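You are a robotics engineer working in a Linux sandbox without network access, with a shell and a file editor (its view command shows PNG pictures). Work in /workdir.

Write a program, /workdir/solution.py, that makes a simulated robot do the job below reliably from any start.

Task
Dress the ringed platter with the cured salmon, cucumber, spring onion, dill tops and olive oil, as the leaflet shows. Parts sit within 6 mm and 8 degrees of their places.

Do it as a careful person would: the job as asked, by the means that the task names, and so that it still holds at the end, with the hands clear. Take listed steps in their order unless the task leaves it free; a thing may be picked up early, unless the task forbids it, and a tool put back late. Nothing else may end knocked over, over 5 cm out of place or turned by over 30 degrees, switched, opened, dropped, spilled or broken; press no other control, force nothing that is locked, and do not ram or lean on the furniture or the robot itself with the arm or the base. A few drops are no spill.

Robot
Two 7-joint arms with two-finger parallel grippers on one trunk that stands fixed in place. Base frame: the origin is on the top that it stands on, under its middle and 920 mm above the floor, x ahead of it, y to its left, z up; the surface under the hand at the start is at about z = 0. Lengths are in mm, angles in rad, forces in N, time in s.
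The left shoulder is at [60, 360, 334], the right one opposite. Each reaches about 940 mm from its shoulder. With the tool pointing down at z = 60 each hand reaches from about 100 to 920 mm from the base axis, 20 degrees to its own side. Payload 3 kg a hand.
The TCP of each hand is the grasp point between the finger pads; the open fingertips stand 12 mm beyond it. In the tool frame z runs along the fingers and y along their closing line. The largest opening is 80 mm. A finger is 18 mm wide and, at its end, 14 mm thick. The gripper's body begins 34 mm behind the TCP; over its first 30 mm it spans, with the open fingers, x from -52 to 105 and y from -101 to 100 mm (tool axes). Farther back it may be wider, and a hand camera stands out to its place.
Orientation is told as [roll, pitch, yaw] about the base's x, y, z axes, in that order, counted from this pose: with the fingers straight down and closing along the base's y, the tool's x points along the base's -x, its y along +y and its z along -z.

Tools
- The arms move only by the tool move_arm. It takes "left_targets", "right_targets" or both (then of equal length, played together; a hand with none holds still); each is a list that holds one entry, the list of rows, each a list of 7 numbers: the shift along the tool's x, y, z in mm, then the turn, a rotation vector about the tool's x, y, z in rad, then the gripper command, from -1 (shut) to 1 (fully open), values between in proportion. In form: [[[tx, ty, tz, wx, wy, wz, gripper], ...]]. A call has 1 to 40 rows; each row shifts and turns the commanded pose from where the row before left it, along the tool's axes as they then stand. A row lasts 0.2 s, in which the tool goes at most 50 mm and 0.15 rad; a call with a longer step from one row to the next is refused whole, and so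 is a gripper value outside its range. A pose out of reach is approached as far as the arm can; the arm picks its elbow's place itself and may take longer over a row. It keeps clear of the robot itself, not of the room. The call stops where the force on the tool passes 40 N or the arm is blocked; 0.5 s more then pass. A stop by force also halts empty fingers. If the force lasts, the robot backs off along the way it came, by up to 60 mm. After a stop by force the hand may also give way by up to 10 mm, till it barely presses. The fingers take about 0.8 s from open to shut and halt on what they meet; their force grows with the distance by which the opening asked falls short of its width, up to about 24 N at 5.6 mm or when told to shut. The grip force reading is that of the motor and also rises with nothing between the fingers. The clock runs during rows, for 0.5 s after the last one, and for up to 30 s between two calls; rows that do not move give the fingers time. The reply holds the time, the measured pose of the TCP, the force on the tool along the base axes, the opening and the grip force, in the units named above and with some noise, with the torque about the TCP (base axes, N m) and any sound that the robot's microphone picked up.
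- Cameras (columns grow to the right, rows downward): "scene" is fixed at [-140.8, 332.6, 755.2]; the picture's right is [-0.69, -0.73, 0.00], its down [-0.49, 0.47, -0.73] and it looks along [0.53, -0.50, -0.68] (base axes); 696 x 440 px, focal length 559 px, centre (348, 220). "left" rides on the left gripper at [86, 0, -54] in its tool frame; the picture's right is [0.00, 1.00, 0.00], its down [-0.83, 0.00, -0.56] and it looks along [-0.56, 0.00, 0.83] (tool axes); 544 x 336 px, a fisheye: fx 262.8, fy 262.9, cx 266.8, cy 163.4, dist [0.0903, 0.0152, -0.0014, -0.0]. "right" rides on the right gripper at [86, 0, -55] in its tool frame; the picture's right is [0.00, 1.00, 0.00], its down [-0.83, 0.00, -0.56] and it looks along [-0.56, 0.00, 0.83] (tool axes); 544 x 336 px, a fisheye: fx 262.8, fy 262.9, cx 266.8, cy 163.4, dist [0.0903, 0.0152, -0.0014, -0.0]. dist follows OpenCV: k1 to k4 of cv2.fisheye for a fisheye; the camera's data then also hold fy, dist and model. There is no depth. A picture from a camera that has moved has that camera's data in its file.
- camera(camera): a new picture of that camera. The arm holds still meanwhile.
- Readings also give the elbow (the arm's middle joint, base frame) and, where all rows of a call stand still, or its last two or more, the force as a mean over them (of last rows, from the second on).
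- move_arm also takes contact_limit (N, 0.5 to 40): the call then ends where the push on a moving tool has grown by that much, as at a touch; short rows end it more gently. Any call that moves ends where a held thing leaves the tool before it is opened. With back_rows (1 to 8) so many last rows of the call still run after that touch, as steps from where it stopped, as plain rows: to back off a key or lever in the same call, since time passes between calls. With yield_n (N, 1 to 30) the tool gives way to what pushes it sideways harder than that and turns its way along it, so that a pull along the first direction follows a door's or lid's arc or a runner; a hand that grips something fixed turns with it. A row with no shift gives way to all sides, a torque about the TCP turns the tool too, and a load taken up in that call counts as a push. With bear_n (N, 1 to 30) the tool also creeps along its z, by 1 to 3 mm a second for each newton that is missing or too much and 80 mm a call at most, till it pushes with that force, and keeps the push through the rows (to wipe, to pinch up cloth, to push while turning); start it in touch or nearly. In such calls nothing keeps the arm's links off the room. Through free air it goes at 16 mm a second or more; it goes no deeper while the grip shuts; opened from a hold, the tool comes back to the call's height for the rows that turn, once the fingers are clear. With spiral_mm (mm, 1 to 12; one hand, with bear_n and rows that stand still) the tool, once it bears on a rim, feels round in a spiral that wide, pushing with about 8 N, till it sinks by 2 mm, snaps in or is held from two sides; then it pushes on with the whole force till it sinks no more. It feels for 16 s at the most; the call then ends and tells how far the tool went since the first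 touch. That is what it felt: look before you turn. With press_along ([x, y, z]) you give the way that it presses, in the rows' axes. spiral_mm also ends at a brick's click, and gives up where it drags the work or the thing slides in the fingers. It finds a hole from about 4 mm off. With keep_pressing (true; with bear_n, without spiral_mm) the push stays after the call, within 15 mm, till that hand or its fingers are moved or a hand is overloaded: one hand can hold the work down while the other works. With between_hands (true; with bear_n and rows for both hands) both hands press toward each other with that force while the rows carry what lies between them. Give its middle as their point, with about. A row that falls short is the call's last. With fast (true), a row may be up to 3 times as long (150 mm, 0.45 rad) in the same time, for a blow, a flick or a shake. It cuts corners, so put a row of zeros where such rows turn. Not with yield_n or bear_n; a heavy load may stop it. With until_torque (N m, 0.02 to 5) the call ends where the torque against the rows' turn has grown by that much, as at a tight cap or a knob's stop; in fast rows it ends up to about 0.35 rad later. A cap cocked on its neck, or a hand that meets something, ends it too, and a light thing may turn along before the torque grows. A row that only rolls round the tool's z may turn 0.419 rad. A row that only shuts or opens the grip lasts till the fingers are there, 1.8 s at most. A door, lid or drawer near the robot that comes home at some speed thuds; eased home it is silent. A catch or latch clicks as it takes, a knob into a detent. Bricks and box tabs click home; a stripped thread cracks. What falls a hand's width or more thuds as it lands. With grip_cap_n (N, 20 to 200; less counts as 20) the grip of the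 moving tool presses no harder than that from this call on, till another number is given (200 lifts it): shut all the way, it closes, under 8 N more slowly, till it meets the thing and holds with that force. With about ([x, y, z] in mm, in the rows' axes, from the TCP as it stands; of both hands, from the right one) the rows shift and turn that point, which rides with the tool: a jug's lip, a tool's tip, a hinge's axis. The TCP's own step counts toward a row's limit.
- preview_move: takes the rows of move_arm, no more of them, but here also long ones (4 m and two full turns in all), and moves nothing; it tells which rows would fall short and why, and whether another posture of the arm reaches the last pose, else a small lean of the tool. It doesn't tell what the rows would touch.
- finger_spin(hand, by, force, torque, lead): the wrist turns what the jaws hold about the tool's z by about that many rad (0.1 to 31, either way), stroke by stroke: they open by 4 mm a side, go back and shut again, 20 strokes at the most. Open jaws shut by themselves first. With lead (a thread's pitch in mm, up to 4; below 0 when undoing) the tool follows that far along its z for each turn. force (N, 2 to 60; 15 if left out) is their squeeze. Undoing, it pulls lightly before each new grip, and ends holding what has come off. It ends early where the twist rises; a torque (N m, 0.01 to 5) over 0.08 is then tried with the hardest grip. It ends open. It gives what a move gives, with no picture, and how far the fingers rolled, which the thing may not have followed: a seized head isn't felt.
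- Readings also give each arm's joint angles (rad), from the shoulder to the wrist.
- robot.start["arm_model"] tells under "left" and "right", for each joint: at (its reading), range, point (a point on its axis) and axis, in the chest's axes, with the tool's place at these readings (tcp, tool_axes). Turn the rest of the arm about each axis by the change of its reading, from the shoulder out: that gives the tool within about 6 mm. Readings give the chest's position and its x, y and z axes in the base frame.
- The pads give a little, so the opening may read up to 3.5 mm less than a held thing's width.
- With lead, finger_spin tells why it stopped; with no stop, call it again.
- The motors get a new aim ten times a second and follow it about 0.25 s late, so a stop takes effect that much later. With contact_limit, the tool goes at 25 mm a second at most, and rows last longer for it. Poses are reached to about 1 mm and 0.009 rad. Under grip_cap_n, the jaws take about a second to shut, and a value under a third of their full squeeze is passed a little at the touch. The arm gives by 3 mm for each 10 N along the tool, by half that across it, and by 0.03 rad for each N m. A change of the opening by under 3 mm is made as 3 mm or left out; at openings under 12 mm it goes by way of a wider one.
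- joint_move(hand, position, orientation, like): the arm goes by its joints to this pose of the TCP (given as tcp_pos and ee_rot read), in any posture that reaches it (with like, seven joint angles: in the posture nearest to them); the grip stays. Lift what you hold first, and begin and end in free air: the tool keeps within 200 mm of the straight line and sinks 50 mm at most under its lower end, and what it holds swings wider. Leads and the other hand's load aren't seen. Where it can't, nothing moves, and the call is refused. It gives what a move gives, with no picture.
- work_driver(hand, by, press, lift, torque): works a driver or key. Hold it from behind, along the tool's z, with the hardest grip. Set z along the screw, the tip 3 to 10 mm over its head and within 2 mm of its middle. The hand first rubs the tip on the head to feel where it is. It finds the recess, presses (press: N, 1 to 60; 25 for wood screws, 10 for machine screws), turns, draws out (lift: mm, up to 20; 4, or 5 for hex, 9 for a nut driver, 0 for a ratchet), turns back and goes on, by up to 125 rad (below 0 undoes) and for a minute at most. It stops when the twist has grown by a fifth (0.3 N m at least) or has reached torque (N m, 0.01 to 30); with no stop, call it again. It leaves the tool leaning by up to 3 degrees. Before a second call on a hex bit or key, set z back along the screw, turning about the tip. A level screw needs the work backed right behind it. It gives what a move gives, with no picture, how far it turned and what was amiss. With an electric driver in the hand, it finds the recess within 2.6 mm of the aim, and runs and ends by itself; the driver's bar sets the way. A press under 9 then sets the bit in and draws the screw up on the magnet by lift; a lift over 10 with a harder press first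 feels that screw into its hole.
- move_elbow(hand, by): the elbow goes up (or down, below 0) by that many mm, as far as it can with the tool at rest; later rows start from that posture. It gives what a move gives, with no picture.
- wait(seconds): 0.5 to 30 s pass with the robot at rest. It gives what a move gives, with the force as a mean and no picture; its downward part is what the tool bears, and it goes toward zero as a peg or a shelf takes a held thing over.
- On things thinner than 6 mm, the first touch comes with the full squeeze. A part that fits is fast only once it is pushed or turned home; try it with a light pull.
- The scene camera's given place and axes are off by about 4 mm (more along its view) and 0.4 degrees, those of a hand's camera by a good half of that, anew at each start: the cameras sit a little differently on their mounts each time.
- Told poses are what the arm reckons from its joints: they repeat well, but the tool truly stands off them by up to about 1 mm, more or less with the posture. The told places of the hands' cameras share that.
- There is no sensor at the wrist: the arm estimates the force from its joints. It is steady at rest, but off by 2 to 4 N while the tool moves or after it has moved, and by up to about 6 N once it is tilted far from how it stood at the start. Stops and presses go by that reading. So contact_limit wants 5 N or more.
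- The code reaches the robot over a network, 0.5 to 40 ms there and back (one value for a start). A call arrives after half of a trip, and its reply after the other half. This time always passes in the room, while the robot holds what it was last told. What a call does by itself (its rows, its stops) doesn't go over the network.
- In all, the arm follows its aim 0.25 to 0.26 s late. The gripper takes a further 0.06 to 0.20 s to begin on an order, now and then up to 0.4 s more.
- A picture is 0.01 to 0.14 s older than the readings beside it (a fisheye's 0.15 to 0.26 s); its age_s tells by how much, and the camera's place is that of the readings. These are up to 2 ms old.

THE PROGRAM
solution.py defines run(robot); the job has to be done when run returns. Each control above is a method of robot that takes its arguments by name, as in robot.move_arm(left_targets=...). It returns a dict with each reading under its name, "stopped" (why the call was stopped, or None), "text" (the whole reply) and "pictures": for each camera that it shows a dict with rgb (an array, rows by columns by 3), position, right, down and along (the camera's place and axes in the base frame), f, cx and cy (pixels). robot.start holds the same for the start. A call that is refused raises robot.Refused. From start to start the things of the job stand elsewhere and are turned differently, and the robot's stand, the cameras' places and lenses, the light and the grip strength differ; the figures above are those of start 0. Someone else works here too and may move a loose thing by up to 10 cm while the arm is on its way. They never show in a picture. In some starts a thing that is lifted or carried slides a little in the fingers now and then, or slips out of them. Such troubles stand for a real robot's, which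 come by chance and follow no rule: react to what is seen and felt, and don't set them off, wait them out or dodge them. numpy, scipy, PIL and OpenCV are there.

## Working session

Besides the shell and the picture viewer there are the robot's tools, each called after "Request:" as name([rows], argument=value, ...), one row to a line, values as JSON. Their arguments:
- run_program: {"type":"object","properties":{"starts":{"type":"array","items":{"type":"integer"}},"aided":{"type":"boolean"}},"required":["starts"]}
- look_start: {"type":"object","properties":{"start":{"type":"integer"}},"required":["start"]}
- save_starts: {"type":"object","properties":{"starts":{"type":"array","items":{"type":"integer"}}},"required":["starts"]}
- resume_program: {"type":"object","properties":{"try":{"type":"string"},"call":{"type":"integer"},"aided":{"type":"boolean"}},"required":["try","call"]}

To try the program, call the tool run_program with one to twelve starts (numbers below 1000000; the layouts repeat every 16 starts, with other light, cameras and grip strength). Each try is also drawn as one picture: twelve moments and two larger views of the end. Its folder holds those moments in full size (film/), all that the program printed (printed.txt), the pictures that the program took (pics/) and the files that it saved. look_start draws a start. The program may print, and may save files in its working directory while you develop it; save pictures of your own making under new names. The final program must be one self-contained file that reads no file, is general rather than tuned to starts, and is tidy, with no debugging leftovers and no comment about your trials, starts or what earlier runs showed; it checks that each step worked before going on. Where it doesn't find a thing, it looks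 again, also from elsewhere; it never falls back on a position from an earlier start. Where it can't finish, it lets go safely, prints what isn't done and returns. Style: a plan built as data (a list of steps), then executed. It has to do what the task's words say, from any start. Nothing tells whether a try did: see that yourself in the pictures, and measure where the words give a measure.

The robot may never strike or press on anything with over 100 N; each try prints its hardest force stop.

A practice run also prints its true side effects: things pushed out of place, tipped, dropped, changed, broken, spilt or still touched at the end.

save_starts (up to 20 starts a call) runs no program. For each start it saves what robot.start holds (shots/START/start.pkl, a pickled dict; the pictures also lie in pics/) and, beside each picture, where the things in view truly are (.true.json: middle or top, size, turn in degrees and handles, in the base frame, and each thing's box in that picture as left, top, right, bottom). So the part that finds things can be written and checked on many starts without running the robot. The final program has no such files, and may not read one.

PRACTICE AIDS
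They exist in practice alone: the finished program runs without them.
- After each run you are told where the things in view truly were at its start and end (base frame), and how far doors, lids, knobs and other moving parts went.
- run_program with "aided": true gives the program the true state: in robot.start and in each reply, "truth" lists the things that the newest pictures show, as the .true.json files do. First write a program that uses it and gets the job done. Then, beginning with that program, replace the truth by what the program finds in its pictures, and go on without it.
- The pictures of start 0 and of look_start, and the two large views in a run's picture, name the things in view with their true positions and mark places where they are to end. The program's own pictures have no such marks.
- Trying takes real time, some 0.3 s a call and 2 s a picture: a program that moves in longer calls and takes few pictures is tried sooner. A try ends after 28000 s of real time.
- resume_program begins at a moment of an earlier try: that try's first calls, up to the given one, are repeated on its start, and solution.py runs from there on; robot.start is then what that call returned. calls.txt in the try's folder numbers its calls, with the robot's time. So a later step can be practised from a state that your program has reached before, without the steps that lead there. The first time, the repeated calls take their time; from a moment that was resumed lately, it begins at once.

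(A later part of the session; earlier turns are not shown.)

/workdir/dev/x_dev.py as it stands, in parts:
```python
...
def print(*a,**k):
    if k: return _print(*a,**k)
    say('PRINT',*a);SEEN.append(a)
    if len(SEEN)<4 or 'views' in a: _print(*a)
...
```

Request:
run_program(starts=[316,317,318,319,320,321,322,323,324,325,326,327])

```text
start 316: the program ran to its end; ended at 1579 s after 1209 calls; force stops 0; side effects: none; picture: runs/084_start316/film.png
truly, at the start (base frame, mm): ringed platter middle [350.0, -120.0, 7.0], turned -90.0 degrees; cucumber cup middle [200.0, 109.0, 21.0], turned -49.0 degrees; salmon roll middle [507.0, -299.0, 15.0], turned 121.0 degrees; dill top middle [516.0, 167.0, 6.0], turned 99.0 degrees; cucumber ribbon curl middle [380.0, 63.0, 14.0], turned -10.0 degrees; spring onion brush middle [462.0, 175.0, 37.0], turned -93.0 degrees; cucumber cup middle [173.0, -143.0, 13.0], turned -145.0 degrees; salmon roll middle [171.0, -268.0, 15.0], turned -4.0 degrees; dill top middle [516.0, -126.0, 6.0], turned 144.0 degrees; cucumber ribbon curl middle [299.0, 79.0, 22.0], turned 3.0 degrees; spring onion brush middle [458.0, 111.0, 37.0], turned -93.0 degrees; cucumber cup middle [287.0, 150.0, 21.0], turned 56.0 degrees; salmon roll middle [412.0, -271.0, 23.0], turned 45.0 degrees; dill top middle [384.0, 148.0, 6.0], turned -38.0 degrees; cucumber ribbon curl middle [189.0, -61.0, 14.0], turned 24.0 degrees; spring onion brush middle [455.0, 47.0, 37.0], turned -93.0 degrees
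truly, at the end (base frame, mm): ringed platter middle [350.0, -120.0, 7.0], turned -90.0 degrees; cucumber cup middle [318.0, -62.0, 22.0], turned -83.0 degrees; salmon roll middle [318.0, -179.0, 33.0], turned 144.0 degrees; dill top middle [313.0, -177.0, 54.0], turned -171.0 degrees; cucumber ribbon curl middle [384.0, -61.0, 23.0], turned 30.0 degrees; spring onion brush middle [385.0, -179.0, 41.0], turned -107.0 degrees; cucumber cup middle [419.0, -118.0, 22.0], turned 43.0 degrees; salmon roll middle [317.0, -63.0, 33.0], turned 42.0 degrees; dill top middle [414.0, -120.0, 54.0], turned -137.0 degrees; cucumber ribbon curl middle [385.0, -179.0, 23.0], turned -69.0 degrees; spring onion brush middle [281.0, -121.0, 41.0], turned -92.0 degrees; cucumber cup middle [319.0, -179.0, 22.0], turned 23.0 degrees; salmon roll middle [419.0, -119.0, 33.0], turned 78.0 degrees; dill top middle [312.0, -63.0, 54.0], turned -140.0 degrees; cucumber ribbon curl middle [281.0, -120.0, 23.0], turned -12.0 degrees; spring onion brush middle [384.0, -61.0, 41.0], turned -79.0 degrees

start 317: the program ran to its end; ended at 1472 s after 1116 calls; force stops 0; side effects: none; picture: runs/084_start317/film.png
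truly, at the start (base frame, mm): ringed platter middle [350.0, -120.0, 7.0], turned -90.0 degrees; cucumber cup middle [212.0, 159.0, 21.0], turned -90.0 degrees; salmon roll middle [183.0, -313.0, 23.0], turned -119.0 degrees; dill top middle [596.0, 86.0, 6.0], turned 79.0 degrees; cucumber ribbon curl middle [420.0, 134.0, 14.0], turned 51.0 degrees; spring onion brush middle [495.0, 138.0, 37.0], turned -90.0 degrees; cucumber cup middle [212.0, 95.0, 21.0], turned -65.0 degrees; salmon roll middle [426.0, -305.0, 15.0], turned 102.0 degrees; dill top middle [339.0, 148.0, 6.0], turned 43.0 degrees; cucumber ribbon curl middle [394.0, 53.0, 14.0], turned -173.0 degrees; spring onion brush middle [495.0, 74.0, 37.0], turned -90.0 degrees; cucumber cup middle [189.0, -72.0, 13.0], turned -80.0 degrees; salmon roll middle [512.0, -102.0, 15.0], turned 33.0 degrees; dill top middle [612.0, 193.0, 6.0], turned 138.0 degrees; cucumber ribbon curl middle [320.0, 43.0, 18.0], turned -99.0 degrees; spring onion brush middle [495.0, 10.0, 37.0], turned -90.0 degrees
truly, at the end (base frame, mm): ringed platter middle [350.0, -120.0, 7.0], turned -90.0 degrees; cucumber cup middle [318.0, -179.0, 22.0], turned -139.0 degrees; salmon roll middle [317.0, -179.0, 33.0], turned -171.0 degrees; dill top middle [416.0, -117.0, 54.0], turned 180.0 degrees; cucumber ribbon curl middle [384.0, -179.0, 23.0], turned 38.0 degrees; spring onion brush middle [384.0, -180.0, 41.0], turned -119.0 degrees; cucumber cup middle [318.0, -59.0, 22.0], turned -69.0 degrees; salmon roll middle [317.0, -60.0, 33.0], turned 139.0 degrees; dill top middle [313.0, -62.0, 54.0], turned -140.0 degrees; cucumber ribbon curl middle [384.0, -61.0, 23.0], turned 174.0 degrees; spring onion brush middle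 [283.0, -120.0, 41.0], turned -80.0 degrees; cucumber cup middle [421.0, -120.0, 22.0], turned -92.0 degrees; salmon roll middle [420.0, -120.0, 33.0], turned 60.0 degrees; dill top middle [314.0, -174.0, 54.0], turned 150.0 degrees; cucumber ribbon curl middle [282.0, -120.0, 23.0], turned -104.0 degrees; spring onion brush middle [383.0, -60.0, 41.0], turned -98.0 degrees

start 318: the program ran to its end; ended at 1772 s after 1301 calls; force stops 0; side effects: none; picture: runs/084_start318/film.png
truly, at the start (base frame, mm): ringed platter middle [350.0, -170.0, 7.0], turned -90.0 degrees; cucumber cup middle [212.0, 109.0, 21.0], turned -90.0 degrees; salmon roll middle [171.0, -335.0, 15.0], turned 32.0 degrees; dill top middle [537.0, 42.0, 6.0], turned -31.0 degrees; cucumber ribbon curl middle [273.0, 109.0, 22.0], turned -90.0 degrees; spring onion brush middle [495.0, 88.0, 37.0], turned -90.0 degrees; cucumber cup middle [176.0, -6.0, 21.0], turned 72.0 degrees; salmon roll middle [180.0, -445.0, 15.0], turned 158.0 degrees; dill top middle [680.0, 84.0, 6.0], turned -67.0 degrees; cucumber ribbon curl middle [321.0, 10.0, 18.0], turned -15.0 degrees; spring onion brush middle [495.0, 24.0, 37.0], turned -90.0 degrees; cucumber cup middle [411.0, 39.0, 13.0], turned -31.0 degrees; salmon roll middle [360.0, -433.0, 23.0], turned -172.0 degrees; dill top middle [454.0, 135.0, 6.0], turned 173.0 degrees; cucumber ribbon curl middle [178.0, -157.0, 14.0], turned -107.0 degrees; spring onion brush middle [495.0, -40.0, 37.0], turned -90.0 degrees
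truly, at the end (base frame, mm): ringed platter middle [350.0, -170.0, 7.0], turned -90.0 degrees; cucumber cup middle [318.0, -229.0, 22.0], turned -8.0 degrees; salmon roll middle [318.0, -112.0, 33.0], turned 56.0 degrees; dill top middle [415.0, -169.0, 54.0], turned 179.0 degrees; cucumber ribbon curl middle [384.0, -229.0, 23.0], turned -122.0 degrees; spring onion brush middle [384.0, -228.0, 41.0], turned -125.0 degrees; cucumber cup middle [319.0, -110.0, 22.0], turned -170.0 degrees; salmon roll middle [317.0, -229.0, 33.0], turned -14.0 degrees; dill top middle [312.0, -228.0, 54.0], turned -152.0 degrees; cucumber ribbon curl middle [385.0, -112.0, 23.0], turned -3.0 degrees; spring onion brush middle [283.0, -171.0, 41.0], turned 74.0 degrees; cucumber cup middle [421.0, -170.0, 22.0], turned -38.0 degrees; salmon roll middle [419.0, -170.0, 33.0], turned -143.0 degrees; dill top middle [313.0, -113.0, 54.0], turned -140.0 degrees; cucumber ribbon curl middle [283.0, -170.0, 23.0], turned -85.0 degrees; spring onion brush middle [384.0, -111.0, 41.0], turned -75.0 degrees
the dill top on ring 5: it has shifted in the fingers
the dill top on ring 5: the left hand cannot set its part down as it holds it
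the dill top on ring 5: the left hand cannot set its part down as it holds it

start 319: the program ran to its end; ended at 1477 s after 1115 calls; force stops 0; side effects: none; picture: runs/084_start319/film.png
truly, at the start (base frame, mm): ringed platter middle [350.0, -120.0, 7.0], turned -90.0 degrees; cucumber cup middle [212.0, 159.0, 21.0], turned -90.0 degrees; salmon roll middle [489.0, -283.0, 15.0], turned -1.0 degrees; dill top middle [593.0, 116.0, 6.0], turned 75.0 degrees; cucumber ribbon curl middle [280.0, 130.0, 22.0], turned -177.0 degrees; spring onion brush middle [498.0, 138.0, 37.0], turned -89.0 degrees; cucumber cup middle [386.0, 153.0, 13.0], turned 90.0 degrees; salmon roll middle [260.0, -343.0, 23.0], turned -169.0 degrees; dill top middle [397.0, 70.0, 6.0], turned 69.0 degrees; cucumber ribbon curl middle [180.0, -173.0, 14.0], turned 61.0 degrees; spring onion brush middle [499.0, 74.0, 37.0], turned -89.0 degrees; cucumber cup middle [187.0, 45.0, 21.0], turned 44.0 degrees; salmon roll middle [444.0, -300.0, 15.0], turned 175.0 degrees; dill top middle [525.0, -221.0, 6.0], turned -118.0 degrees; cucumber ribbon curl middle [312.0, 47.0, 20.0], turned -11.0 degrees; spring onion brush middle [501.0, 10.0, 37.0], turned -89.0 degrees
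truly, at the end (base frame, mm): ringed platter middle [350.0, -120.0, 7.0], turned -90.0 degrees; cucumber cup middle [319.0, -179.0, 22.0], turned -122.0 degrees; salmon roll middle [419.0, -119.0, 33.0], turned 18.0 degrees; dill top middle [312.0, -179.0, 53.0], turned -157.0 degrees; cucumber ribbon curl middle [384.0, -179.0, 23.0], turned 119.0 degrees; spring onion brush middle [384.0, -180.0, 41.0], turned -117.0 degrees; cucumber cup middle [421.0, -120.0, 22.0], turned 48.0 degrees; salmon roll middle [317.0, -180.0, 33.0], turned 73.0 degrees; dill top middle [314.0, -62.0, 54.0], turned -141.0 degrees; cucumber ribbon curl middle [282.0, -120.0, 23.0], turned -111.0 degrees; spring onion brush middle [282.0, -119.0, 41.0], turned -72.0 degrees; cucumber cup middle [318.0, -60.0, 22.0], turned -41.0 degrees; salmon roll middle [319.0, -62.0, 33.0], turned -146.0 degrees; dill top middle [415.0, -117.0, 54.0], turned 180.0 degrees; cucumber ribbon curl middle [384.0, -60.0, 23.0], turned 54.0 degrees; spring onion brush middle [384.0, -61.0, 41.0], turned -77.0 degrees

start 320: the program ran to its end; ended at 1640 s after 1266 calls; force stops 0; side effects: none; picture: runs/084_start320/film.png
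truly, at the start (base frame, mm): ringed platter middle [350.0, -220.0, 7.0], turned -90.0 degrees; cucumber cup middle [212.0, 59.0, 21.0], turned -90.0 degrees; salmon roll middle [254.0, -463.0, 23.0], turned -114.0 degrees; dill top middle [574.0, 72.0, 6.0], turned 127.0 degrees; cucumber ribbon curl middle [411.0, 10.0, 14.0], turned 14.0 degrees; spring onion brush middle [495.0, 38.0, 37.0], turned -90.0 degrees; cucumber cup middle [322.0, -66.0, 17.0], turned -176.0 degrees; salmon roll middle [186.0, -335.0, 14.0], turned 8.0 degrees; dill top middle [501.0, -139.0, 6.0], turned 79.0 degrees; cucumber ribbon curl middle [193.0, -112.0, 19.0], turned 158.0 degrees; spring onion brush middle [495.0, -26.0, 37.0], turned -90.0 degrees; cucumber cup middle [181.0, -247.0, 13.0], turned 95.0 degrees; salmon roll middle [469.0, -391.0, 15.0], turned 18.0 degrees; dill top middle [493.0, -328.0, 6.0], turned 35.0 degrees; cucumber ribbon curl middle [345.0, -1.0, 14.0], turned 5.0 degrees; spring onion brush middle [495.0, -90.0, 37.0], turned -90.0 degrees
truly, at the end (base frame, mm): ringed platter middle [350.0, -220.0, 7.0], turned -90.0 degrees; cucumber cup middle [318.0, -278.0, 22.0], turned 34.0 degrees; salmon roll middle [318.0, -279.0, 33.0], turned -68.0 degrees; dill top middle [313.0, -278.0, 54.0], turned -160.0 degrees; cucumber ribbon curl middle [384.0, -278.0, 23.0], turned 4.0 degrees; spring onion brush middle [385.0, -278.0, 41.0], turned -112.0 degrees; cucumber cup middle [421.0, -220.0, 22.0], turned 113.0 degrees; salmon roll middle [318.0, -161.0, 33.0], turned 139.0 degrees; dill top middle [415.0, -221.0, 54.0], turned -150.0 degrees; cucumber ribbon curl middle [283.0, -220.0, 23.0], turned -108.0 degrees; spring onion brush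 middle [283.0, -220.0, 41.0], turned 68.0 degrees; cucumber cup middle [319.0, -161.0, 22.0], turned -122.0 degrees; salmon roll middle [419.0, -220.0, 33.0], turned 56.0 degrees; dill top middle [313.0, -161.0, 54.0], turned -151.0 degrees; cucumber ribbon curl middle [385.0, -161.0, 23.0], turned -42.0 degrees; spring onion brush middle [385.0, -162.0, 41.0], turned -85.0 degrees

start 321: the program ran to its end; ended at 1431 s after 1099 calls; force stops 0; side effects: none; picture: runs/084_start321/film.png
truly, at the start (base frame, mm): ringed platter middle [350.0, -120.0, 7.0], turned -90.0 degrees; cucumber cup middle [175.0, -95.0, 13.0], turned -100.0 degrees; salmon roll middle [248.0, -438.0, 15.0], turned 76.0 degrees; dill top middle [548.0, 189.0, 6.0], turned 168.0 degrees; cucumber ribbon curl middle [273.0, 159.0, 22.0], turned -90.0 degrees; spring onion brush middle [495.0, 138.0, 37.0], turned -90.0 degrees; cucumber cup middle [190.0, 149.0, 21.0], turned -101.0 degrees; salmon roll middle [203.0, -200.0, 15.0], turned -179.0 degrees; dill top middle [393.0, 139.0, 6.0], turned 6.0 degrees; cucumber ribbon curl middle [337.0, 94.0, 14.0], turned -174.0 degrees; spring onion brush middle [495.0, 74.0, 37.0], turned -90.0 degrees; cucumber cup middle [420.0, 41.0, 13.0], turned -56.0 degrees; salmon roll middle [242.0, -323.0, 23.0], turned -83.0 degrees; dill top middle [512.0, -203.0, 6.0], turned -102.0 degrees; cucumber ribbon curl middle [378.0, -281.0, 22.0], turned 80.0 degrees; spring onion brush middle [495.0, 10.0, 37.0], turned -90.0 degrees
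truly, at the end (base frame, mm): ringed platter middle [350.0, -120.0, 7.0], turned -90.0 degrees; cucumber cup middle [420.0, -120.0, 22.0], turned 128.0 degrees; salmon roll middle [319.0, -180.0, 33.0], turned 120.0 degrees; dill top middle [314.0, -179.0, 54.0], turned -160.0 degrees; cucumber ribbon curl middle [383.0, -179.0, 23.0], turned -165.0 degrees; spring onion brush middle [384.0, -178.0, 41.0], turned -104.0 degrees; cucumber cup middle [318.0, -62.0, 22.0], turned -107.0 degrees; salmon roll middle [418.0, -121.0, 33.0], turned -149.0 degrees; dill top middle [313.0, -64.0, 54.0], turned -141.0 degrees; cucumber ribbon curl middle [383.0, -61.0, 23.0], turned 170.0 degrees; spring onion brush middle [282.0, -121.0, 41.0], turned -90.0 degrees; cucumber cup middle [319.0, -178.0, 22.0], turned -90.0 degrees; salmon roll middle [318.0, -63.0, 33.0], turned -28.0 degrees; dill top middle [414.0, -118.0, 54.0], turned 179.0 degrees; cucumber ribbon curl middle [283.0, -120.0, 23.0], turned 119.0 degrees; spring onion brush middle [383.0, -61.0, 41.0], turned -83.0 degrees
the cucumber cup on ring 1: the fingers found nothing to hold

start 322: the program ran to its end; ended at 1642 s after 1207 calls; force stops 0; side effects: none; picture: runs/084_start322/film.png
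truly, at the start (base frame, mm): ringed platter middle [350.0, -70.0, 7.0], turned -90.0 degrees; cucumber cup middle [212.0, 209.0, 21.0], turned -90.0 degrees; dill top middle [621.0, 189.0, 6.0], turned -107.0 degrees; spring onion brush middle [477.0, 207.0, 37.0], turned -88.0 degrees; cucumber cup middle [380.0, 193.0, 13.0], turned -138.0 degrees; salmon roll middle [413.0, -228.0, 14.0], turned -81.0 degrees; dill top middle [504.0, -18.0, 6.0], turned 155.0 degrees; cucumber ribbon curl middle [273.0, 145.0, 22.0], turned -20.0 degrees; spring onion brush middle [479.0, 143.0, 37.0], turned -88.0 degrees; cucumber cup middle [212.0, 81.0, 21.0], turned -40.0 degrees; salmon roll middle [495.0, -94.0, 15.0], turned 44.0 degrees; dill top middle [504.0, -151.0, 6.0], turned -12.0 degrees; cucumber ribbon curl middle [273.0, 81.0, 22.0], turned 50.0 degrees; spring onion brush middle [481.0, 79.0, 37.0], turned -88.0 degrees; olive oil dish middle [328.0, -361.0, 19.0], turned -118.0 degrees; leaflet middle [660.0, -91.0, 133.0], turned -89.0 degrees
truly, at the end (base frame, mm): ringed platter middle [350.0, -70.0, 7.0], turned -90.0 degrees; cucumber cup middle [319.0, -128.0, 22.0], turned 30.0 degrees; salmon roll middle [317.0, -12.0, 33.0], turned 104.0 degrees; dill top middle [313.0, -127.0, 54.0], turned -161.0 degrees; cucumber ribbon curl middle [282.0, -71.0, 23.0], turned 132.0 degrees; spring onion brush middle [384.0, -129.0, 41.0], turned -113.0 degrees; cucumber cup middle [319.0, -12.0, 22.0], turned -110.0 degrees; salmon roll middle [318.0, -128.0, 33.0], turned 162.0 degrees; dill top middle [417.0, -71.0, 54.0], turned -140.0 degrees; cucumber ribbon curl middle [384.0, -129.0, 23.0], turned -94.0 degrees; spring onion brush middle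 [283.0, -70.0, 41.0], turned -101.0 degrees; cucumber cup middle [421.0, -70.0, 22.0], turned -128.0 degrees; salmon roll middle [421.0, -70.0, 33.0], turned 57.0 degrees; dill top middle [312.0, -13.0, 54.0], turned -140.0 degrees; cucumber ribbon curl middle [385.0, -12.0, 23.0], turned 10.0 degrees; spring onion brush middle [385.0, -11.0, 41.0], turned -93.0 degrees

start 323: the program ran to its end; ended at 1535 s after 1158 calls; force stops 0; side effects: none; picture: runs/084_start323/film.png
truly, at the start (base frame, mm): ringed platter middle [346.0, -125.0, 7.0], turned -90.0 degrees; cucumber cup middle [424.0, 61.0, 13.0], turned 153.0 degrees; salmon roll middle [481.0, -317.0, 15.0], turned -171.0 degrees; dill top middle [588.0, 167.0, 6.0], turned -166.0 degrees; cucumber ribbon curl middle [432.0, 153.0, 14.0], turned -95.0 degrees; spring onion brush middle [495.0, 138.0, 37.0], turned -90.0 degrees; cucumber cup middle [212.0, 95.0, 21.0], turned -65.0 degrees; salmon roll middle [235.0, -407.0, 23.0], turned 20.0 degrees; dill top middle [359.0, 98.0, 6.0], turned -152.0 degrees; cucumber ribbon curl middle [313.0, 158.0, 19.0], turned -178.0 degrees; spring onion brush middle [495.0, 74.0, 37.0], turned -90.0 degrees; cucumber cup middle [212.0, 31.0, 21.0], turned -40.0 degrees; salmon roll middle [316.0, -367.0, 23.0], turned -130.0 degrees; dill top middle [356.0, 30.0, 6.0], turned -147.0 degrees; cucumber ribbon curl middle [175.0, -90.0, 14.0], turned -85.0 degrees; spring onion brush middle [495.0, 10.0, 37.0], turned -90.0 degrees
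truly, at the end (base frame, mm): ringed platter middle [346.0, -125.0, 7.0], turned -90.0 degrees; cucumber cup middle [417.0, -124.0, 22.0], turned 178.0 degrees; salmon roll middle [415.0, -125.0, 33.0], turned -146.0 degrees; dill top middle [308.0, -183.0, 54.0], turned -160.0 degrees; cucumber ribbon curl middle [381.0, -183.0, 23.0], turned -108.0 degrees; spring onion brush middle [380.0, -183.0, 41.0], turned -99.0 degrees; cucumber cup middle [315.0, -183.0, 22.0], turned 68.0 degrees; salmon roll middle [314.0, -183.0, 33.0], turned 180.0 degrees; dill top middle [308.0, -65.0, 54.0], turned -140.0 degrees; cucumber ribbon curl middle [279.0, -123.0, 23.0], turned 35.0 degrees; spring onion brush middle [278.0, -124.0, 41.0], turned -91.0 degrees; cucumber cup middle [315.0, -64.0, 22.0], turned -30.0 degrees; salmon roll middle [313.0, -65.0, 33.0], turned -5.0 degrees; dill top middle [411.0, -122.0, 54.0], turned -180.0 degrees; cucumber ribbon curl middle [380.0, -65.0, 23.0], turned -48.0 degrees; spring onion brush middle [380.0, -65.0, 41.0], turned -83.0 degrees
the salmon roll on ring 5: it stopped 3 mm above its seat
the salmon roll on ring 5: it stopped 3 mm above its seat

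start 324: the program ran to its end; ended at 1616 s after 1198 calls; force stops 0; side effects: none; picture: runs/084_start324/film.png
truly, at the start (base frame, mm): ringed platter middle [350.0, -120.0, 7.0], turned -90.0 degrees; cucumber cup middle [212.0, 159.0, 21.0], turned -90.0 degrees; salmon roll middle [172.0, -257.0, 15.0], turned -176.0 degrees; dill top middle [630.0, 136.0, 6.0], turned -85.0 degrees; cucumber ribbon curl middle [379.0, 67.0, 14.0], turned -179.0 degrees; spring onion brush middle [495.0, 138.0, 37.0], turned -90.0 degrees; cucumber cup middle [212.0, 95.0, 21.0], turned -65.0 degrees; salmon roll middle [184.0, -403.0, 15.0], turned 93.0 degrees; dill top middle [518.0, -60.0, 6.0], turned 107.0 degrees; cucumber ribbon curl middle [189.0, -140.0, 14.0], turned -68.0 degrees; spring onion brush middle [495.0, 74.0, 37.0], turned -90.0 degrees; cucumber cup middle [183.0, 3.0, 21.0], turned -160.0 degrees; salmon roll middle [271.0, -439.0, 15.0], turned 116.0 degrees; dill top middle [442.0, 192.0, 6.0], turned -34.0 degrees; cucumber ribbon curl middle [311.0, 50.0, 20.0], turned -58.0 degrees; spring onion brush middle [495.0, 10.0, 37.0], turned -90.0 degrees
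truly, at the end (base frame, mm): ringed platter middle [350.0, -120.0, 7.0], turned -90.0 degrees; cucumber cup middle [318.0, -177.0, 22.0], turned -146.0 degrees; salmon roll middle [421.0, -120.0, 33.0], turned -30.0 degrees; dill top middle [312.0, -178.0, 54.0], turned -150.0 degrees; cucumber ribbon curl middle [383.0, -61.0, 23.0], turned -149.0 degrees; spring onion brush middle [384.0, -178.0, 41.0], turned -103.0 degrees; cucumber cup middle [318.0, -60.0, 22.0], turned -137.0 degrees; salmon roll middle [317.0, -61.0, 33.0], turned -176.0 degrees; dill top middle [415.0, -121.0, 54.0], turned -140.0 degrees; cucumber ribbon curl middle [282.0, -120.0, 23.0], turned 147.0 degrees; spring onion brush middle [282.0, -120.0, 41.0], turned -97.0 degrees; cucumber cup middle [420.0, -119.0, 22.0], turned 108.0 degrees; salmon roll middle [317.0, -178.0, 33.0], turned -178.0 degrees; dill top middle [312.0, -62.0, 54.0], turned -140.0 degrees; cucumber ribbon curl middle [384.0, -178.0, 23.0], turned 127.0 degrees; spring onion brush middle [383.0, -60.0, 41.0], turned -106.0 degrees

start 325: the program ran to its end; ended at 1742 s after 1302 calls; force stops 0; side effects: none; picture: runs/084_start325/film.png
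truly, at the start (base frame, mm): ringed platter middle [350.0, -120.0, 7.0], turned -90.0 degrees; cucumber cup middle [364.0, 144.0, 13.0], turned 175.0 degrees; salmon roll middle [179.0, -99.0, 15.0], turned 8.0 degrees; dill top middle [428.0, 149.0, 6.0], turned -105.0 degrees; cucumber ribbon curl middle [409.0, 71.0, 14.0], turned 41.0 degrees; spring onion brush middle [495.0, 138.0, 37.0], turned -90.0 degrees; cucumber cup middle [191.0, 129.0, 21.0], turned 127.0 degrees; salmon roll middle [176.0, -186.0, 15.0], turned -40.0 degrees; dill top middle [591.0, 118.0, 6.0], turned 120.0 degrees; cucumber ribbon curl middle [273.0, 95.0, 22.0], turned -20.0 degrees; spring onion brush middle [495.0, 74.0, 37.0], turned -90.0 degrees; cucumber cup middle [212.0, 31.0, 21.0], turned -40.0 degrees; salmon roll middle [514.0, -209.0, 15.0], turned 169.0 degrees; dill top middle [443.0, -309.0, 6.0], turned -94.0 degrees; cucumber ribbon curl middle [273.0, 31.0, 22.0], turned 50.0 degrees; spring onion brush middle [495.0, 10.0, 37.0], turned -90.0 degrees
truly, at the end (base frame, mm): ringed platter middle [350.0, -120.0, 7.0], turned -90.0 degrees; cucumber cup middle [317.0, -59.0, 22.0], turned -161.0 degrees; salmon roll middle [316.0, -59.0, 33.0], turned 16.0 degrees; dill top middle [313.0, -61.0, 54.0], turned -148.0 degrees; cucumber ribbon curl middle [386.0, -60.0, 23.0], turned 84.0 degrees; spring onion brush middle [385.0, -180.0, 41.0], turned -124.0 degrees; cucumber cup middle [318.0, -179.0, 22.0], turned 95.0 degrees; salmon roll middle [318.0, -180.0, 33.0], turned -20.0 degrees; dill top middle [312.0, -179.0, 53.0], turned -158.0 degrees; cucumber ribbon curl middle [384.0, -180.0, 23.0], turned -75.0 degrees; spring onion brush middle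 [282.0, -121.0, 41.0], turned -84.0 degrees; cucumber cup middle [421.0, -120.0, 22.0], turned -79.0 degrees; salmon roll middle [419.0, -121.0, 33.0], turned -174.0 degrees; dill top middle [414.0, -119.0, 54.0], turned -180.0 degrees; cucumber ribbon curl middle [282.0, -120.0, 23.0], turned 17.0 degrees; spring onion brush middle [386.0, -60.0, 41.0], turned -79.0 degrees
the dill top on ring 1: it has shifted in the fingers
the dill top on ring 1: it did not sit well in the fingers
the dill top on ring 5: it has slipped out of the fingers

start 326: the program ran to its end; ended at 1676 s after 1262 calls; force stops 0; side effects: none; picture: runs/084_start326/film.png
truly, at the start (base frame, mm): ringed platter middle [350.0, -320.0, 7.0], turned -90.0 degrees; cucumber cup middle [193.0, -296.0, 13.0], turned -80.0 degrees; salmon roll middle [304.0, -565.0, 23.0], turned 128.0 degrees; dill top middle [425.0, -144.0, 6.0], turned -48.0 degrees; cucumber ribbon curl middle [357.0, -138.0, 14.0], turned -79.0 degrees; spring onion brush middle [509.0, -48.0, 37.0], turned -89.0 degrees; cucumber cup middle [173.0, -83.0, 19.0], turned 103.0 degrees; salmon roll middle [186.0, -406.0, 15.0], turned -117.0 degrees; dill top middle [433.0, -51.0, 6.0], turned 95.0 degrees; cucumber ribbon curl middle [342.0, -58.0, 14.0], turned 106.0 degrees; spring onion brush middle [510.0, -112.0, 37.0], turned -89.0 degrees; cucumber cup middle [174.0, -162.0, 20.0], turned -74.0 degrees; salmon roll middle [495.0, -596.0, 15.0], turned -75.0 degrees; dill top middle [527.0, -269.0, 6.0], turned 154.0 degrees; cucumber ribbon curl middle [273.0, -169.0, 22.0], turned 50.0 degrees; spring onion brush middle [511.0, -176.0, 37.0], turned -89.0 degrees
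truly, at the end (base frame, mm): ringed platter middle [350.0, -320.0, 7.0], turned -90.0 degrees; cucumber cup middle [318.0, -259.0, 22.0], turned -108.0 degrees; salmon roll middle [317.0, -260.0, 33.0], turned 28.0 degrees; dill top middle [313.0, -262.0, 54.0], turned -130.0 degrees; cucumber ribbon curl middle [386.0, -262.0, 23.0], turned -66.0 degrees; spring onion brush middle [384.0, -378.0, 41.0], turned -127.0 degrees; cucumber cup middle [319.0, -379.0, 22.0], turned 108.0 degrees; salmon roll middle [418.0, -321.0, 33.0], turned -57.0 degrees; dill top middle [315.0, -375.0, 54.0], turned 160.0 degrees; cucumber ribbon curl middle [383.0, -379.0, 23.0], turned 74.0 degrees; spring onion brush middle [282.0, -322.0, 41.0], turned 101.0 degrees; cucumber cup middle [420.0, -320.0, 22.0], turned -62.0 degrees; salmon roll middle [318.0, -379.0, 33.0], turned -166.0 degrees; dill top middle [414.0, -323.0, 54.0], turned -129.0 degrees; cucumber ribbon curl middle [283.0, -321.0, 23.0], turned -2.0 degrees; spring onion brush middle [386.0, -262.0, 41.0], turned -87.0 degrees
the cucumber cup on ring 1: the right arm refused a move: it found no way there; nothing moved
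the cucumber curl on ring 2: it has slipped out of the fingers

start 327: the program ran to its end; ended at 2170 s after 1427 calls; force stops 0; side effects: none; picture: runs/084_start327/film.png
truly, at the start (base frame, mm): ringed platter middle [350.0, -120.0, 7.0], turned -90.0 degrees; cucumber cup middle [212.0, 159.0, 21.0], turned -90.0 degrees; salmon roll middle [425.0, -298.0, 14.0], turned 92.0 degrees; dill top middle [506.0, 168.0, 41.0], turned -94.0 degrees; cucumber ribbon curl middle [341.0, 154.0, 14.0], turned -17.0 degrees; spring onion brush middle [506.0, 140.0, 37.0], turned -93.0 degrees; cucumber cup middle [212.0, 95.0, 21.0], turned -65.0 degrees; salmon roll middle [498.0, -376.0, 15.0], turned 55.0 degrees; dill top middle [434.0, 158.0, 6.0], turned 5.0 degrees; cucumber ribbon curl middle [418.0, 63.0, 14.0], turned -52.0 degrees; spring onion brush middle [503.0, 76.0, 37.0], turned -93.0 degrees; cucumber cup middle [187.0, -82.0, 13.0], turned -96.0 degrees; salmon roll middle [502.0, -220.0, 15.0], turned -72.0 degrees; dill top middle [598.0, 103.0, 6.0], turned -131.0 degrees; cucumber ribbon curl middle [175.0, -183.0, 14.0], turned 128.0 degrees; spring onion brush middle [499.0, 12.0, 37.0], turned -93.0 degrees
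truly, at the end (base frame, mm): ringed platter middle [350.0, -120.0, 7.0], turned -90.0 degrees; cucumber cup middle [319.0, -179.0, 22.0], turned -126.0 degrees; salmon roll middle [317.0, -59.0, 33.0], turned -157.0 degrees; dill top middle [341.0, -59.0, 35.0], turned 78.0 degrees; cucumber ribbon curl middle [384.0, -179.0, 23.0], turned 4.0 degrees; spring onion brush middle [385.0, -179.0, 41.0], turned 37.0 degrees; cucumber cup middle [318.0, -59.0, 22.0], turned -57.0 degrees; salmon roll middle [320.0, -179.0, 33.0], turned 92.0 degrees; dill top middle [415.0, -118.0, 54.0], turned 180.0 degrees; cucumber ribbon curl middle [383.0, -62.0, 23.0], turned 4.0 degrees; spring onion brush middle [281.0, -121.0, 41.0], turned -99.0 degrees; cucumber cup middle [420.0, -120.0, 22.0], turned -156.0 degrees; salmon roll middle [419.0, -120.0, 33.0], turned -57.0 degrees; dill top middle [312.0, -60.0, 54.0], turned -140.0 degrees; cucumber ribbon curl middle [281.0, -121.0, 23.0], turned -48.0 degrees; spring onion brush middle [383.0, -61.0, 41.0], turned -74.0 degrees
the dill top on ring 3: it has slipped out of the fingers
the dill top on ring 3: no hand can take the dill top where it is
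the dill top on ring 3: it has shifted in the fingers
the dill top on ring 5: no hand can take the dill top where it is
the dill top on ring 5: no hand can take the dill top where it is
the dill top on ring 5: no hand can take the dill top where it is
the dill top on ring 5: no hand can take the dill top where it is
the dill top on ring 5: no hand can take the dill top where it is
the dill top on ring 5: no hand can take the dill top where it is
the dill top on ring 5: no hand can take the dill top where it is
the dill top on ring 5: no hand can take the dill top where it is
the dill top on ring 5: no hand can take the dill top where it is
Not done: the dill top on ring 5
```

View /workdir/runs/084_start327/film.png

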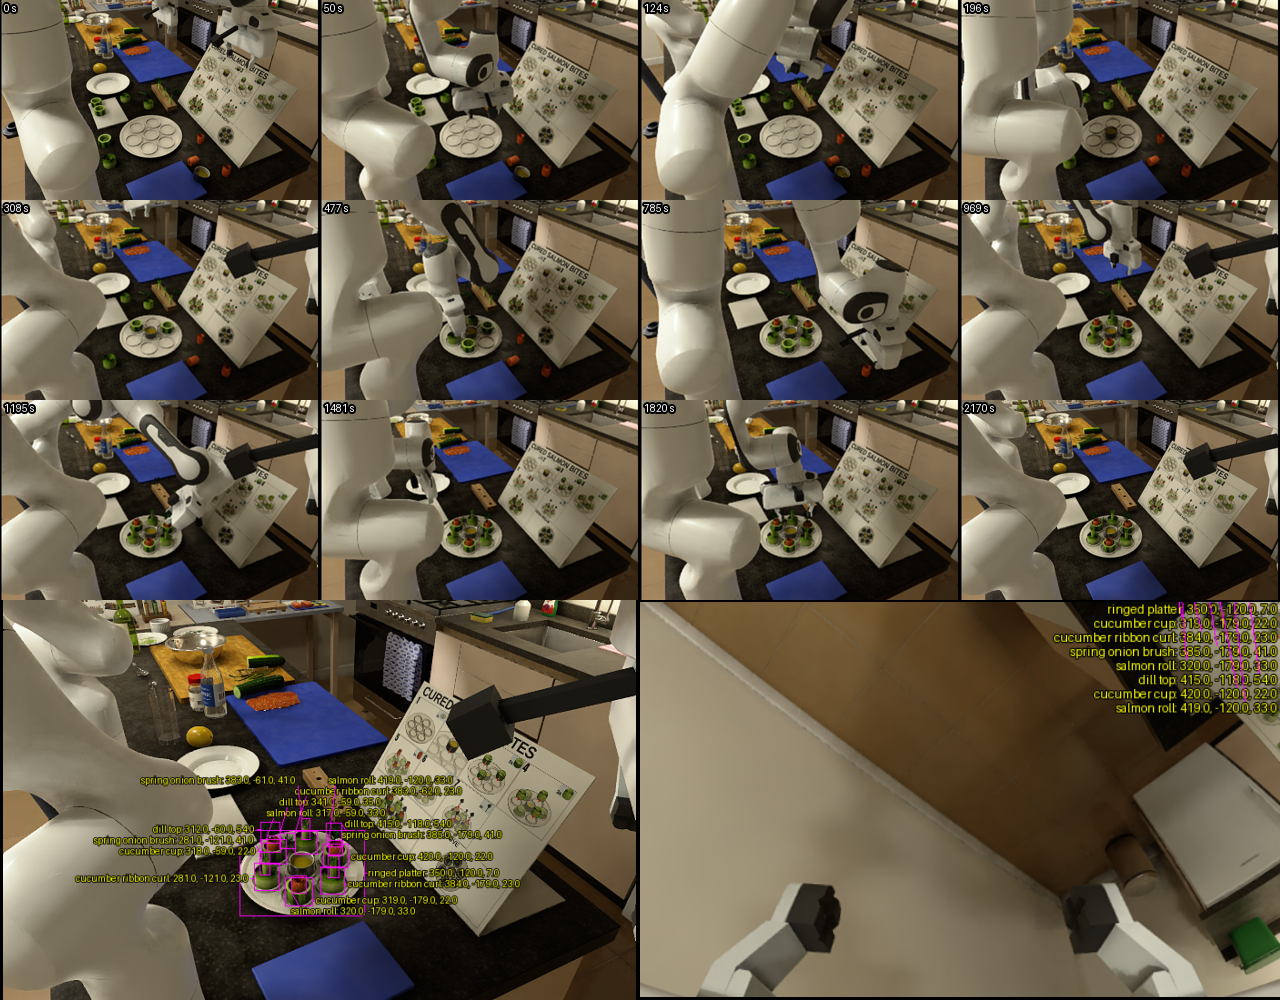

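```bash
cd /workdir/dev; cat src/70_grasp.py; python3 -c "
from PIL import Image
print(Image.open('../runs/084_start327/film.png').size)"
```

```text
# ---------------------------------------------------------------- choosing a grasp

FINGER_MARGIN, HAND_MARGIN = 1.0, 4.0

# A tool pose, the posture at the free point above it, and the way from that pose to that point.
Approach = namedtuple("Approach", "tool posture way cost")
# Tool poses in a part's frame with their costs, how to close on it, and the opening that passes it.
Holds = namedtuple("Holds", "frames costs pinch opening")
# How a hand takes a part, and for which goal.
Grasp = namedtuple("Grasp", "arm approach holds goal cost")


def side_holds(kind, span, pinch, spare, pitches, offsets):
    """Holds that close across a part's axis, between the two heights of `span`."""
    low, high = span
    pitch, height, offset = (grid.ravel() for grid in np.meshgrid(
        np.array(pitches) * DEG, np.arange(high + 6, low + 4, -2.7), offsets))
    frames = pose(np.c_[offset, 0 * offset, height], attitude(0, pitch))
    x, _, z = np.moveaxis(carried(inverse(frames), UP * np.arange(low, high + 1)[:, None]), -1, 0)
    contact = ((np.abs(x) < 8) & (z > -7.5) & (z < 10)).sum(-1)
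    costs = 3 * ramp(contact, 15, 0) + np.abs(offset) / 5
    if kind.slender:
        costs += np.abs(height - (low + high) / 2) / 6
    hand = beads(HAND_CAPSULES)
    room = Part(kind, np.zeros(3), UP).distance(carried(frames, hand[:, :3])) - hand[:, 3]
    keep = (contact >= 6) & (room.min(-1) > 5)
    return Holds(frames[keep], costs[keep], pinch, pinch.width + spare)


def seating_holds(kind):
    """Holds that leave a part's lower end free and in sight."""
    if kind.slender:
        return side_holds(kind, kind.handle, kind.pinch, 14.0, range(-54, 19, 6), range(-4, 5, 2))
    return side_holds(kind, kind.handle, kind.pinch, 10.0, range(-60, 61, 6), range(-8, 9, 4))


def handle_holds(kind):
    return side_holds(kind, kind.handle, kind.pinch, 10.0, range(-90, 91, 6), range(-8, 9, 4))


def head_holds(part):
    """Holds that close level on the bushy head of a lying part, also askew to its stem."""
    kind = part.kind
    middle = pose(np.mean(kind.handle) * UP - UP)
    options = [(side * part.tilt, skew * DEG, lean * DEG, short) for side in (-1, 1)
               for skew in np.r_[-54:-19:8, 0, 22:55:8] for lean in range(-48, 49, 8)
               for short in (0, 2, 4, 6)]
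    frames = [middle @ pose(rotation=attitude(0, pitch) @ DOWNWARD @ attitude(skew, lean))
              @ pose(-short * UP) for pitch, skew, lean, short in options]
    costs = [2 * skew ** 2 + 3 * skew ** 8 + (short / 4) ** 2 for _, skew, _, short in options]
    pinch = kind.pinch._replace(width=kind.pinch.width + 2)
    return Holds(np.array(frames), np.array(costs), pinch, pinch.width + 5)


def stem_holds(span):
    """Holds on the bare stem of a dill top."""
    return side_holds(DILL, span, Pinch(4.0, 0.6, 1.2, 0.2, 12.0), 7.0,
                      np.r_[-114:-41:12, 42:115:12], np.r_[-9.5:-3:1.5, 0, 3.5:10:1.5])


def end_holds(kind):
    """Holds that close on the two ends of a round part."""
    axes = np.array([[0, 1, 0], [0, 0, 1], [1, 0, 0.0]]).T
    shifts = np.array([(-short, aside, kind.height / 2 - 0.5)
                       for short in range(0, 13, 3) for aside in range(-9, 10, 3)])
    frames = np.concatenate([pose(shifts, axes), pose(shifts, axes @ turn(UP, np.pi))])
    pinch = kind.pinch._replace(width=kind.height + 1)
    return Holds(frames, 2 + norm(frames[:, :2, 3]) / 7, pinch, kind.height + 10.0)


def centred(load):
    """A part in the tool frame, as the closing fingers have pushed it between them."""
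    height = np.clip((4 * UP - load.foot) @ load.axis, 0, load.kind.height)
    if abs(load.axis[1]) > 0.9:
        height = load.kind.height / 2
    return replace(load, foot=load.foot - load.at(height) * [0, 1, 0])


def clearance_costs(arm, tools, opening, but):
    """A cost for the narrowness round each tool pose; infinite where the hand does not fit."""
    costs = np.full(len(tools), np.inf)
    lowest = carried(tools, finger_points(opening))[..., 2].min(-1)
    fits = np.flatnonzero(lowest > FINGER_MARGIN)
    fits = fits[arm.column_gap(tools[fits]) > BODY_MARGIN - 3]
    if len(fits):
        fingers, body = arm.hand_gaps(tools[fits], opening, but)
        costs[fits] = np.where((fingers > FINGER_MARGIN) & (body > HAND_MARGIN),
                               1.2 * ramp(fingers, 4, 1) + 0.8 * ramp(body, 16, 4), np.inf)
    return costs


def find_approach(arm, tools, costs, opening, load_of, but, start=None):
    """The cheapest of the tool poses that the arm can reach in a straight move, or None.

    If the arm is to bring the load along, `start` is the posture that it comes from.
    """
    for q, index in arm.ranked_postures(tools, costs, EASY_POSTURE if start is None else start):
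        free = (arm.body_gap(q, arm.other.parked) > BODY_MARGIN) & (arm.link_gap(q) > 8)
        if start is not None:
            room = spill_room(arm.chain.tool_pose(np.linspace(start, q, 5)), load_of(tools[0]))
            free &= room.min(0) > np.minimum(room[0], 0) - 1
        for posture, k in list(zip(q[free], index[free]))[::4]:
            tool, load = tools[k], load_of(tools[k])
            rise = unit(UP - tool[2, 1] * tool[:3, 1])
            overhung = arm.scene.distance(tool[None, :3, 3] + 25 * UP, but)[0] < 5
            for way in [rise] + [-tool[:3, 2]] * int(overhung or arm.column_gap(tool) < 80):
                lengths = np.arange(55, 140, 10)
                room = arm.travel_room(shifted(tool, way * lengths[:, None]), load, but)
                way = way * lengths[np.argmax(room > 0)]
                (track,), (good,) = arm.chain.follow(posture[None], way, 5)
                passing = shifted(tool, way * np.array([0.1, 0.25, 0.5, 0.75])[:, None])
                if (good and room.max() > 0
                        and arm.body_gap(track, arm.other.parked).min() > BODY_MARGIN
                        and np.isfinite(clearance_costs(arm, passing, opening, but)).all()):
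                    strain = 3 * max(0.35 - arm.chain.leeway(track).min(), 0)
                    return Approach(tool, track[-1], way, costs[k] + strain)
    return None


@dataclass
class Seat:
    """A goal: the part stands upright with its foot at a point, so deep in what receives it."""
    foot: np.ndarray
    depth: float
    facing: np.ndarray = None  # where its belly should be
    cost = 0.0

    def tools(self, arm, load, count=36):
        """Tool poses that bring the load there, and the cost of each.

        Those are cheap in which the two hands' cameras can look at it across each other.
        """
        upright = swing(DOWNWARD @ load.axis, UP) @ DOWNWARD
        rotations = turn(UP, np.arange(count) * 2 * np.pi / count) @ upright
        tools = pose(self.foot - rotations @ load.foot, rotations)
        watched_from = unit((arm.other.chain.shoulder - self.foot) * [1, 1, 0])
        crossing = np.abs(rotations[:, :, 1] @ watched_from)
        in_the_way = ramp(-rotations[:, :, 2] @ watched_from, 0.1, 0.6)
        costs = lean_costs(tools) + 1.5 * ramp(crossing, 0.85, 0.3) + 3 * in_the_way
        if self.facing is not None:
            costs += 8 * ramp(rotations @ load.belly @ self.facing, 0.75, -1)
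        return tools, costs


@dataclass
class Stopover:
    """A goal: the part stands or lies on a free spot, from where it is easier to take."""
    spots: np.ndarray
    standing: bool
    cost = 5.0

    def tools(self, arm, load, count=12):
        kind = load.kind
        leans = np.arange(-42, 43, 3) * DEG
        tilts = angle_between(attitude(0, leans) @ load.axis, UP)
        resting = 0 if self.standing else (78 if kind is DILL else 90) * DEG
        fall = np.abs(tilts - resting)
        costs = np.where(fall < 22 * DEG, (fall / (12 * DEG)) ** 2 + (leans / 0.7) ** 2, np.inf)
        best = np.argsort(costs)[:4]
        rotations = attitude(np.arange(count)[:, None] * 2 * np.pi / count, leans[best])
        corners = np.vstack([circle(radius, height, 16)
                             for height, radius in kind.outline + kind.crown])
        corners = carried(pose(rotation=rotations) @ load.frame, corners)
        under = (rotations @ load.middle) * [1, 1, 0] + (corners[..., 2:].min(-2) - 0.7) * UP
        spots = self.spots[:count // 4]
        tools = pose(spots[:, None, None] - under, rotations)
        behind = carried(tools, load.at(180)[None])[..., 0, :] * [1, 1, 0] + 150 * UP
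        room = np.minimum(arm.scene.leaflet_distance(behind), (behind - arm.chain.shoulder)[..., 0])
        costs = costs[best] + 0.3 * np.arange(len(spots))[:, None, None] + 3 * ramp(room, 170, 80)
        return tools.reshape(-1, 4, 4), costs.ravel()


def free_spots(arm, part):
    """Level spots with room all round that are handy for the arm, the best first."""
    scene = arm.scene
    cells = map_points(0)[::3, ::3].reshape(-1, 3)
    cells[:, 2] = scene.support(cells)
    level = np.maximum(-map_lookup(scene.boards, cells), map_lookup(scene.bare, cells) - 10)
    room = [scene.rack_distance(cells), scene.leaflet_distance(cells)]
    room += [norm(cells[:, :2] - middle) - radius + 15 for middle, radius, _ in scene.discs()]
    room += [other.distance(cells + 15 * UP) for other in scene.parts if other is not part]
    room = np.min(room, 0)
    reach = norm((cells - arm.chain.shoulder)[:, :2])
    need = part.kind.height / 2 + 12
    score = np.minimum(room, 100) + np.minimum(level, need + 15) - np.abs(reach - 430) / 6
    score[(level < need) | (room < need + 12) | (reach < 270)] = -np.inf
    score[(cells[:, 0] < arm.chain.shoulder[0] + 130) | ~scene.in_work_area(cells, 90)] = -np.inf
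    spots = []
    while len(spots) < 3 and np.isfinite(score.max()):
        spots.append(cells[score.argmax()])
        score[norm(cells - spots[-1]) < 70] = -np.inf
    return np.reshape(spots, (-1, 3))


def find_delivery(arm, posture, load, opening, goal, but=()):
    """How the arm brings a load from that posture to the goal, or None."""
    tools, costs = goal.tools(arm, load)
    drops = np.repeat([0.5, 2.5, 4.5, 7], len(tools))
    tools = shifted(np.tile(tools, (4, 1, 1)), drops[:, None] * UP)
    costs = np.tile(costs, 4) + drops + clearance_costs(arm, tools, opening, but)
    return find_approach(arm, tools, costs, opening, lambda tool: load, but, posture)


def lean_costs(tools):
    return (angle_between(tools[..., :3, 2], -UP) / (45 * DEG)) ** 2


def find_grasp(arm, part, holds, goal):
    """How the arm takes the part so that it can bring it to the goal, or None."""
    level = unit(np.cross(UP, part.axis + [1e-6, 0, 0]))
    frame = pose(part.foot, np.c_[np.cross(level, part.axis), level, part.axis])
    spins = np.r_[-60:61:5, 120:241:5] if part.tilt > 60 * DEG else np.arange(0, 360, 15)
    tools = frame @ pose(rotation=turn(UP, spins * DEG)) @ holds.frames[:, None]
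    costs = holds.costs[:, None] + lean_costs(tools) + 4 * np.abs(tools[..., 2, 1])
    if part.kind is DILL and part.tilt < 60 * DEG:
        costs += 2 * (tools[..., :3, 1] @ part.belly) ** 2
    costs[angle_between(tools[..., :3, 2], -UP) > 66 * DEG] = np.inf
    for tool in arm.shunned:
        if norm(tool[:3, 3] - part.middle) < part.kind.height:
            costs += 3 * ramp(np.abs(tools[..., :3, :3] - tool[:3, :3]).max((-1, -2)), 0.5, 0.1)

    def load_of(tool):
        return part.moved(inverse(tool))

    totals, opening = np.full(costs.shape, np.inf), holds.opening
    waiting = [k for k in np.argsort(costs.min(1)) if np.isfinite(costs[k].min())]
    for _ in range(8):
        while waiting and costs[waiting[0]].min() < totals.min() + 1:
            k = waiting.pop(0)
            tried = np.isfinite(costs[k])
            taking = clearance_costs(arm, tools[k, tried], opening, [part])
            if np.isfinite(taking).any():
                ends, end_costs = goal.tools(arm, load_of(tools[k, 0]), 12)
                giving = end_costs + clearance_costs(arm, ends, opening, [part])
                totals[k, tried] = costs[k, tried] + taking + giving.min(initial=np.inf)
        approach = find_approach(arm, tools.reshape(-1, 4, 4), totals.ravel(), opening, load_of,
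                                 [part])
        if approach is None:
            totals[:] = np.inf
        elif find_delivery(arm, approach.posture, load_of(approach.tool), opening, goal, [part]):
            return Grasp(arm, approach, holds, goal, approach.cost + goal.cost)
        else:
            axes = inverse(tools[:, 0])[:, :3, :3] @ part.axis
            totals[angle_between(axes, load_of(approach.tool).axis) < 8 * DEG] = np.inf
    return None


def plan_grasp(arms, part, seat):
    """How best to take the part, if at all: straight to its seat, or by way of a free spot."""
    kind, best = part.kind, None
    any_side = handle_holds(kind)
    options = [(seating_holds(kind), None)]
    if kind is DILL:
        options += [(holds, False)
                    for holds in (head_holds(part), stem_holds((16, 38)), stem_holds((0, 20)))]
    elif kind is ONION:
        options += [(any_side, False), (end_holds(kind), False)]
    else:
        options += [(any_side, True)]
        options += [(any_side, False), (end_holds(kind), False)] * int(part.tilt > 45 * DEG)
    for holds, standing in options:
        for arm in arms:
            if best is None or best.cost > (3 if standing is None else Stopover.cost + 1):
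                goal = seat if standing is None else Stopover(free_spots(arm, part), standing)
                grasp = find_grasp(arm, part, holds, goal)
                if grasp and (best is None or grasp.cost + 0.5 < best.cost):
                    best = grasp
        if best and best.goal is not seat or best and standing:
            break
    return best


def plan_regrip(arms, dill):
    """How to hold a planted dill top by its head, across its belly, with room to raise it."""
    holds, grasps = seating_holds(DILL), []
    spins = turn(UP, np.arctan2(dill.belly[1], dill.belly[0]) + np.array([0, np.pi]))
    frames = (pose(rotation=spins) @ holds.frames[:, None]).reshape(-1, 4, 4)
    tools, raised = dill.frame @ frames, pose(dill.foot) @ frames
    for arm in arms:
        costs = np.repeat(holds.costs, 2) + lean_costs(tools)
        costs += 3 * ramp(norm(dill.foot - arm.chain.shoulder), 700, 850)
        costs += sum(clearance_costs(arm, at, holds.opening, [dill]) for at in (tools, raised))
        if approach := find_approach(arm, tools, costs, holds.opening, lambda tool: None, [dill]):
            grasps.append(Grasp(arm, approach, holds, None, approach.cost))
    if not grasps:
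        raise Setback("no hand gets at the dill top")
    return min(grasps, key=lambda grasp: grasp.cost)
(1280, 1000)
```

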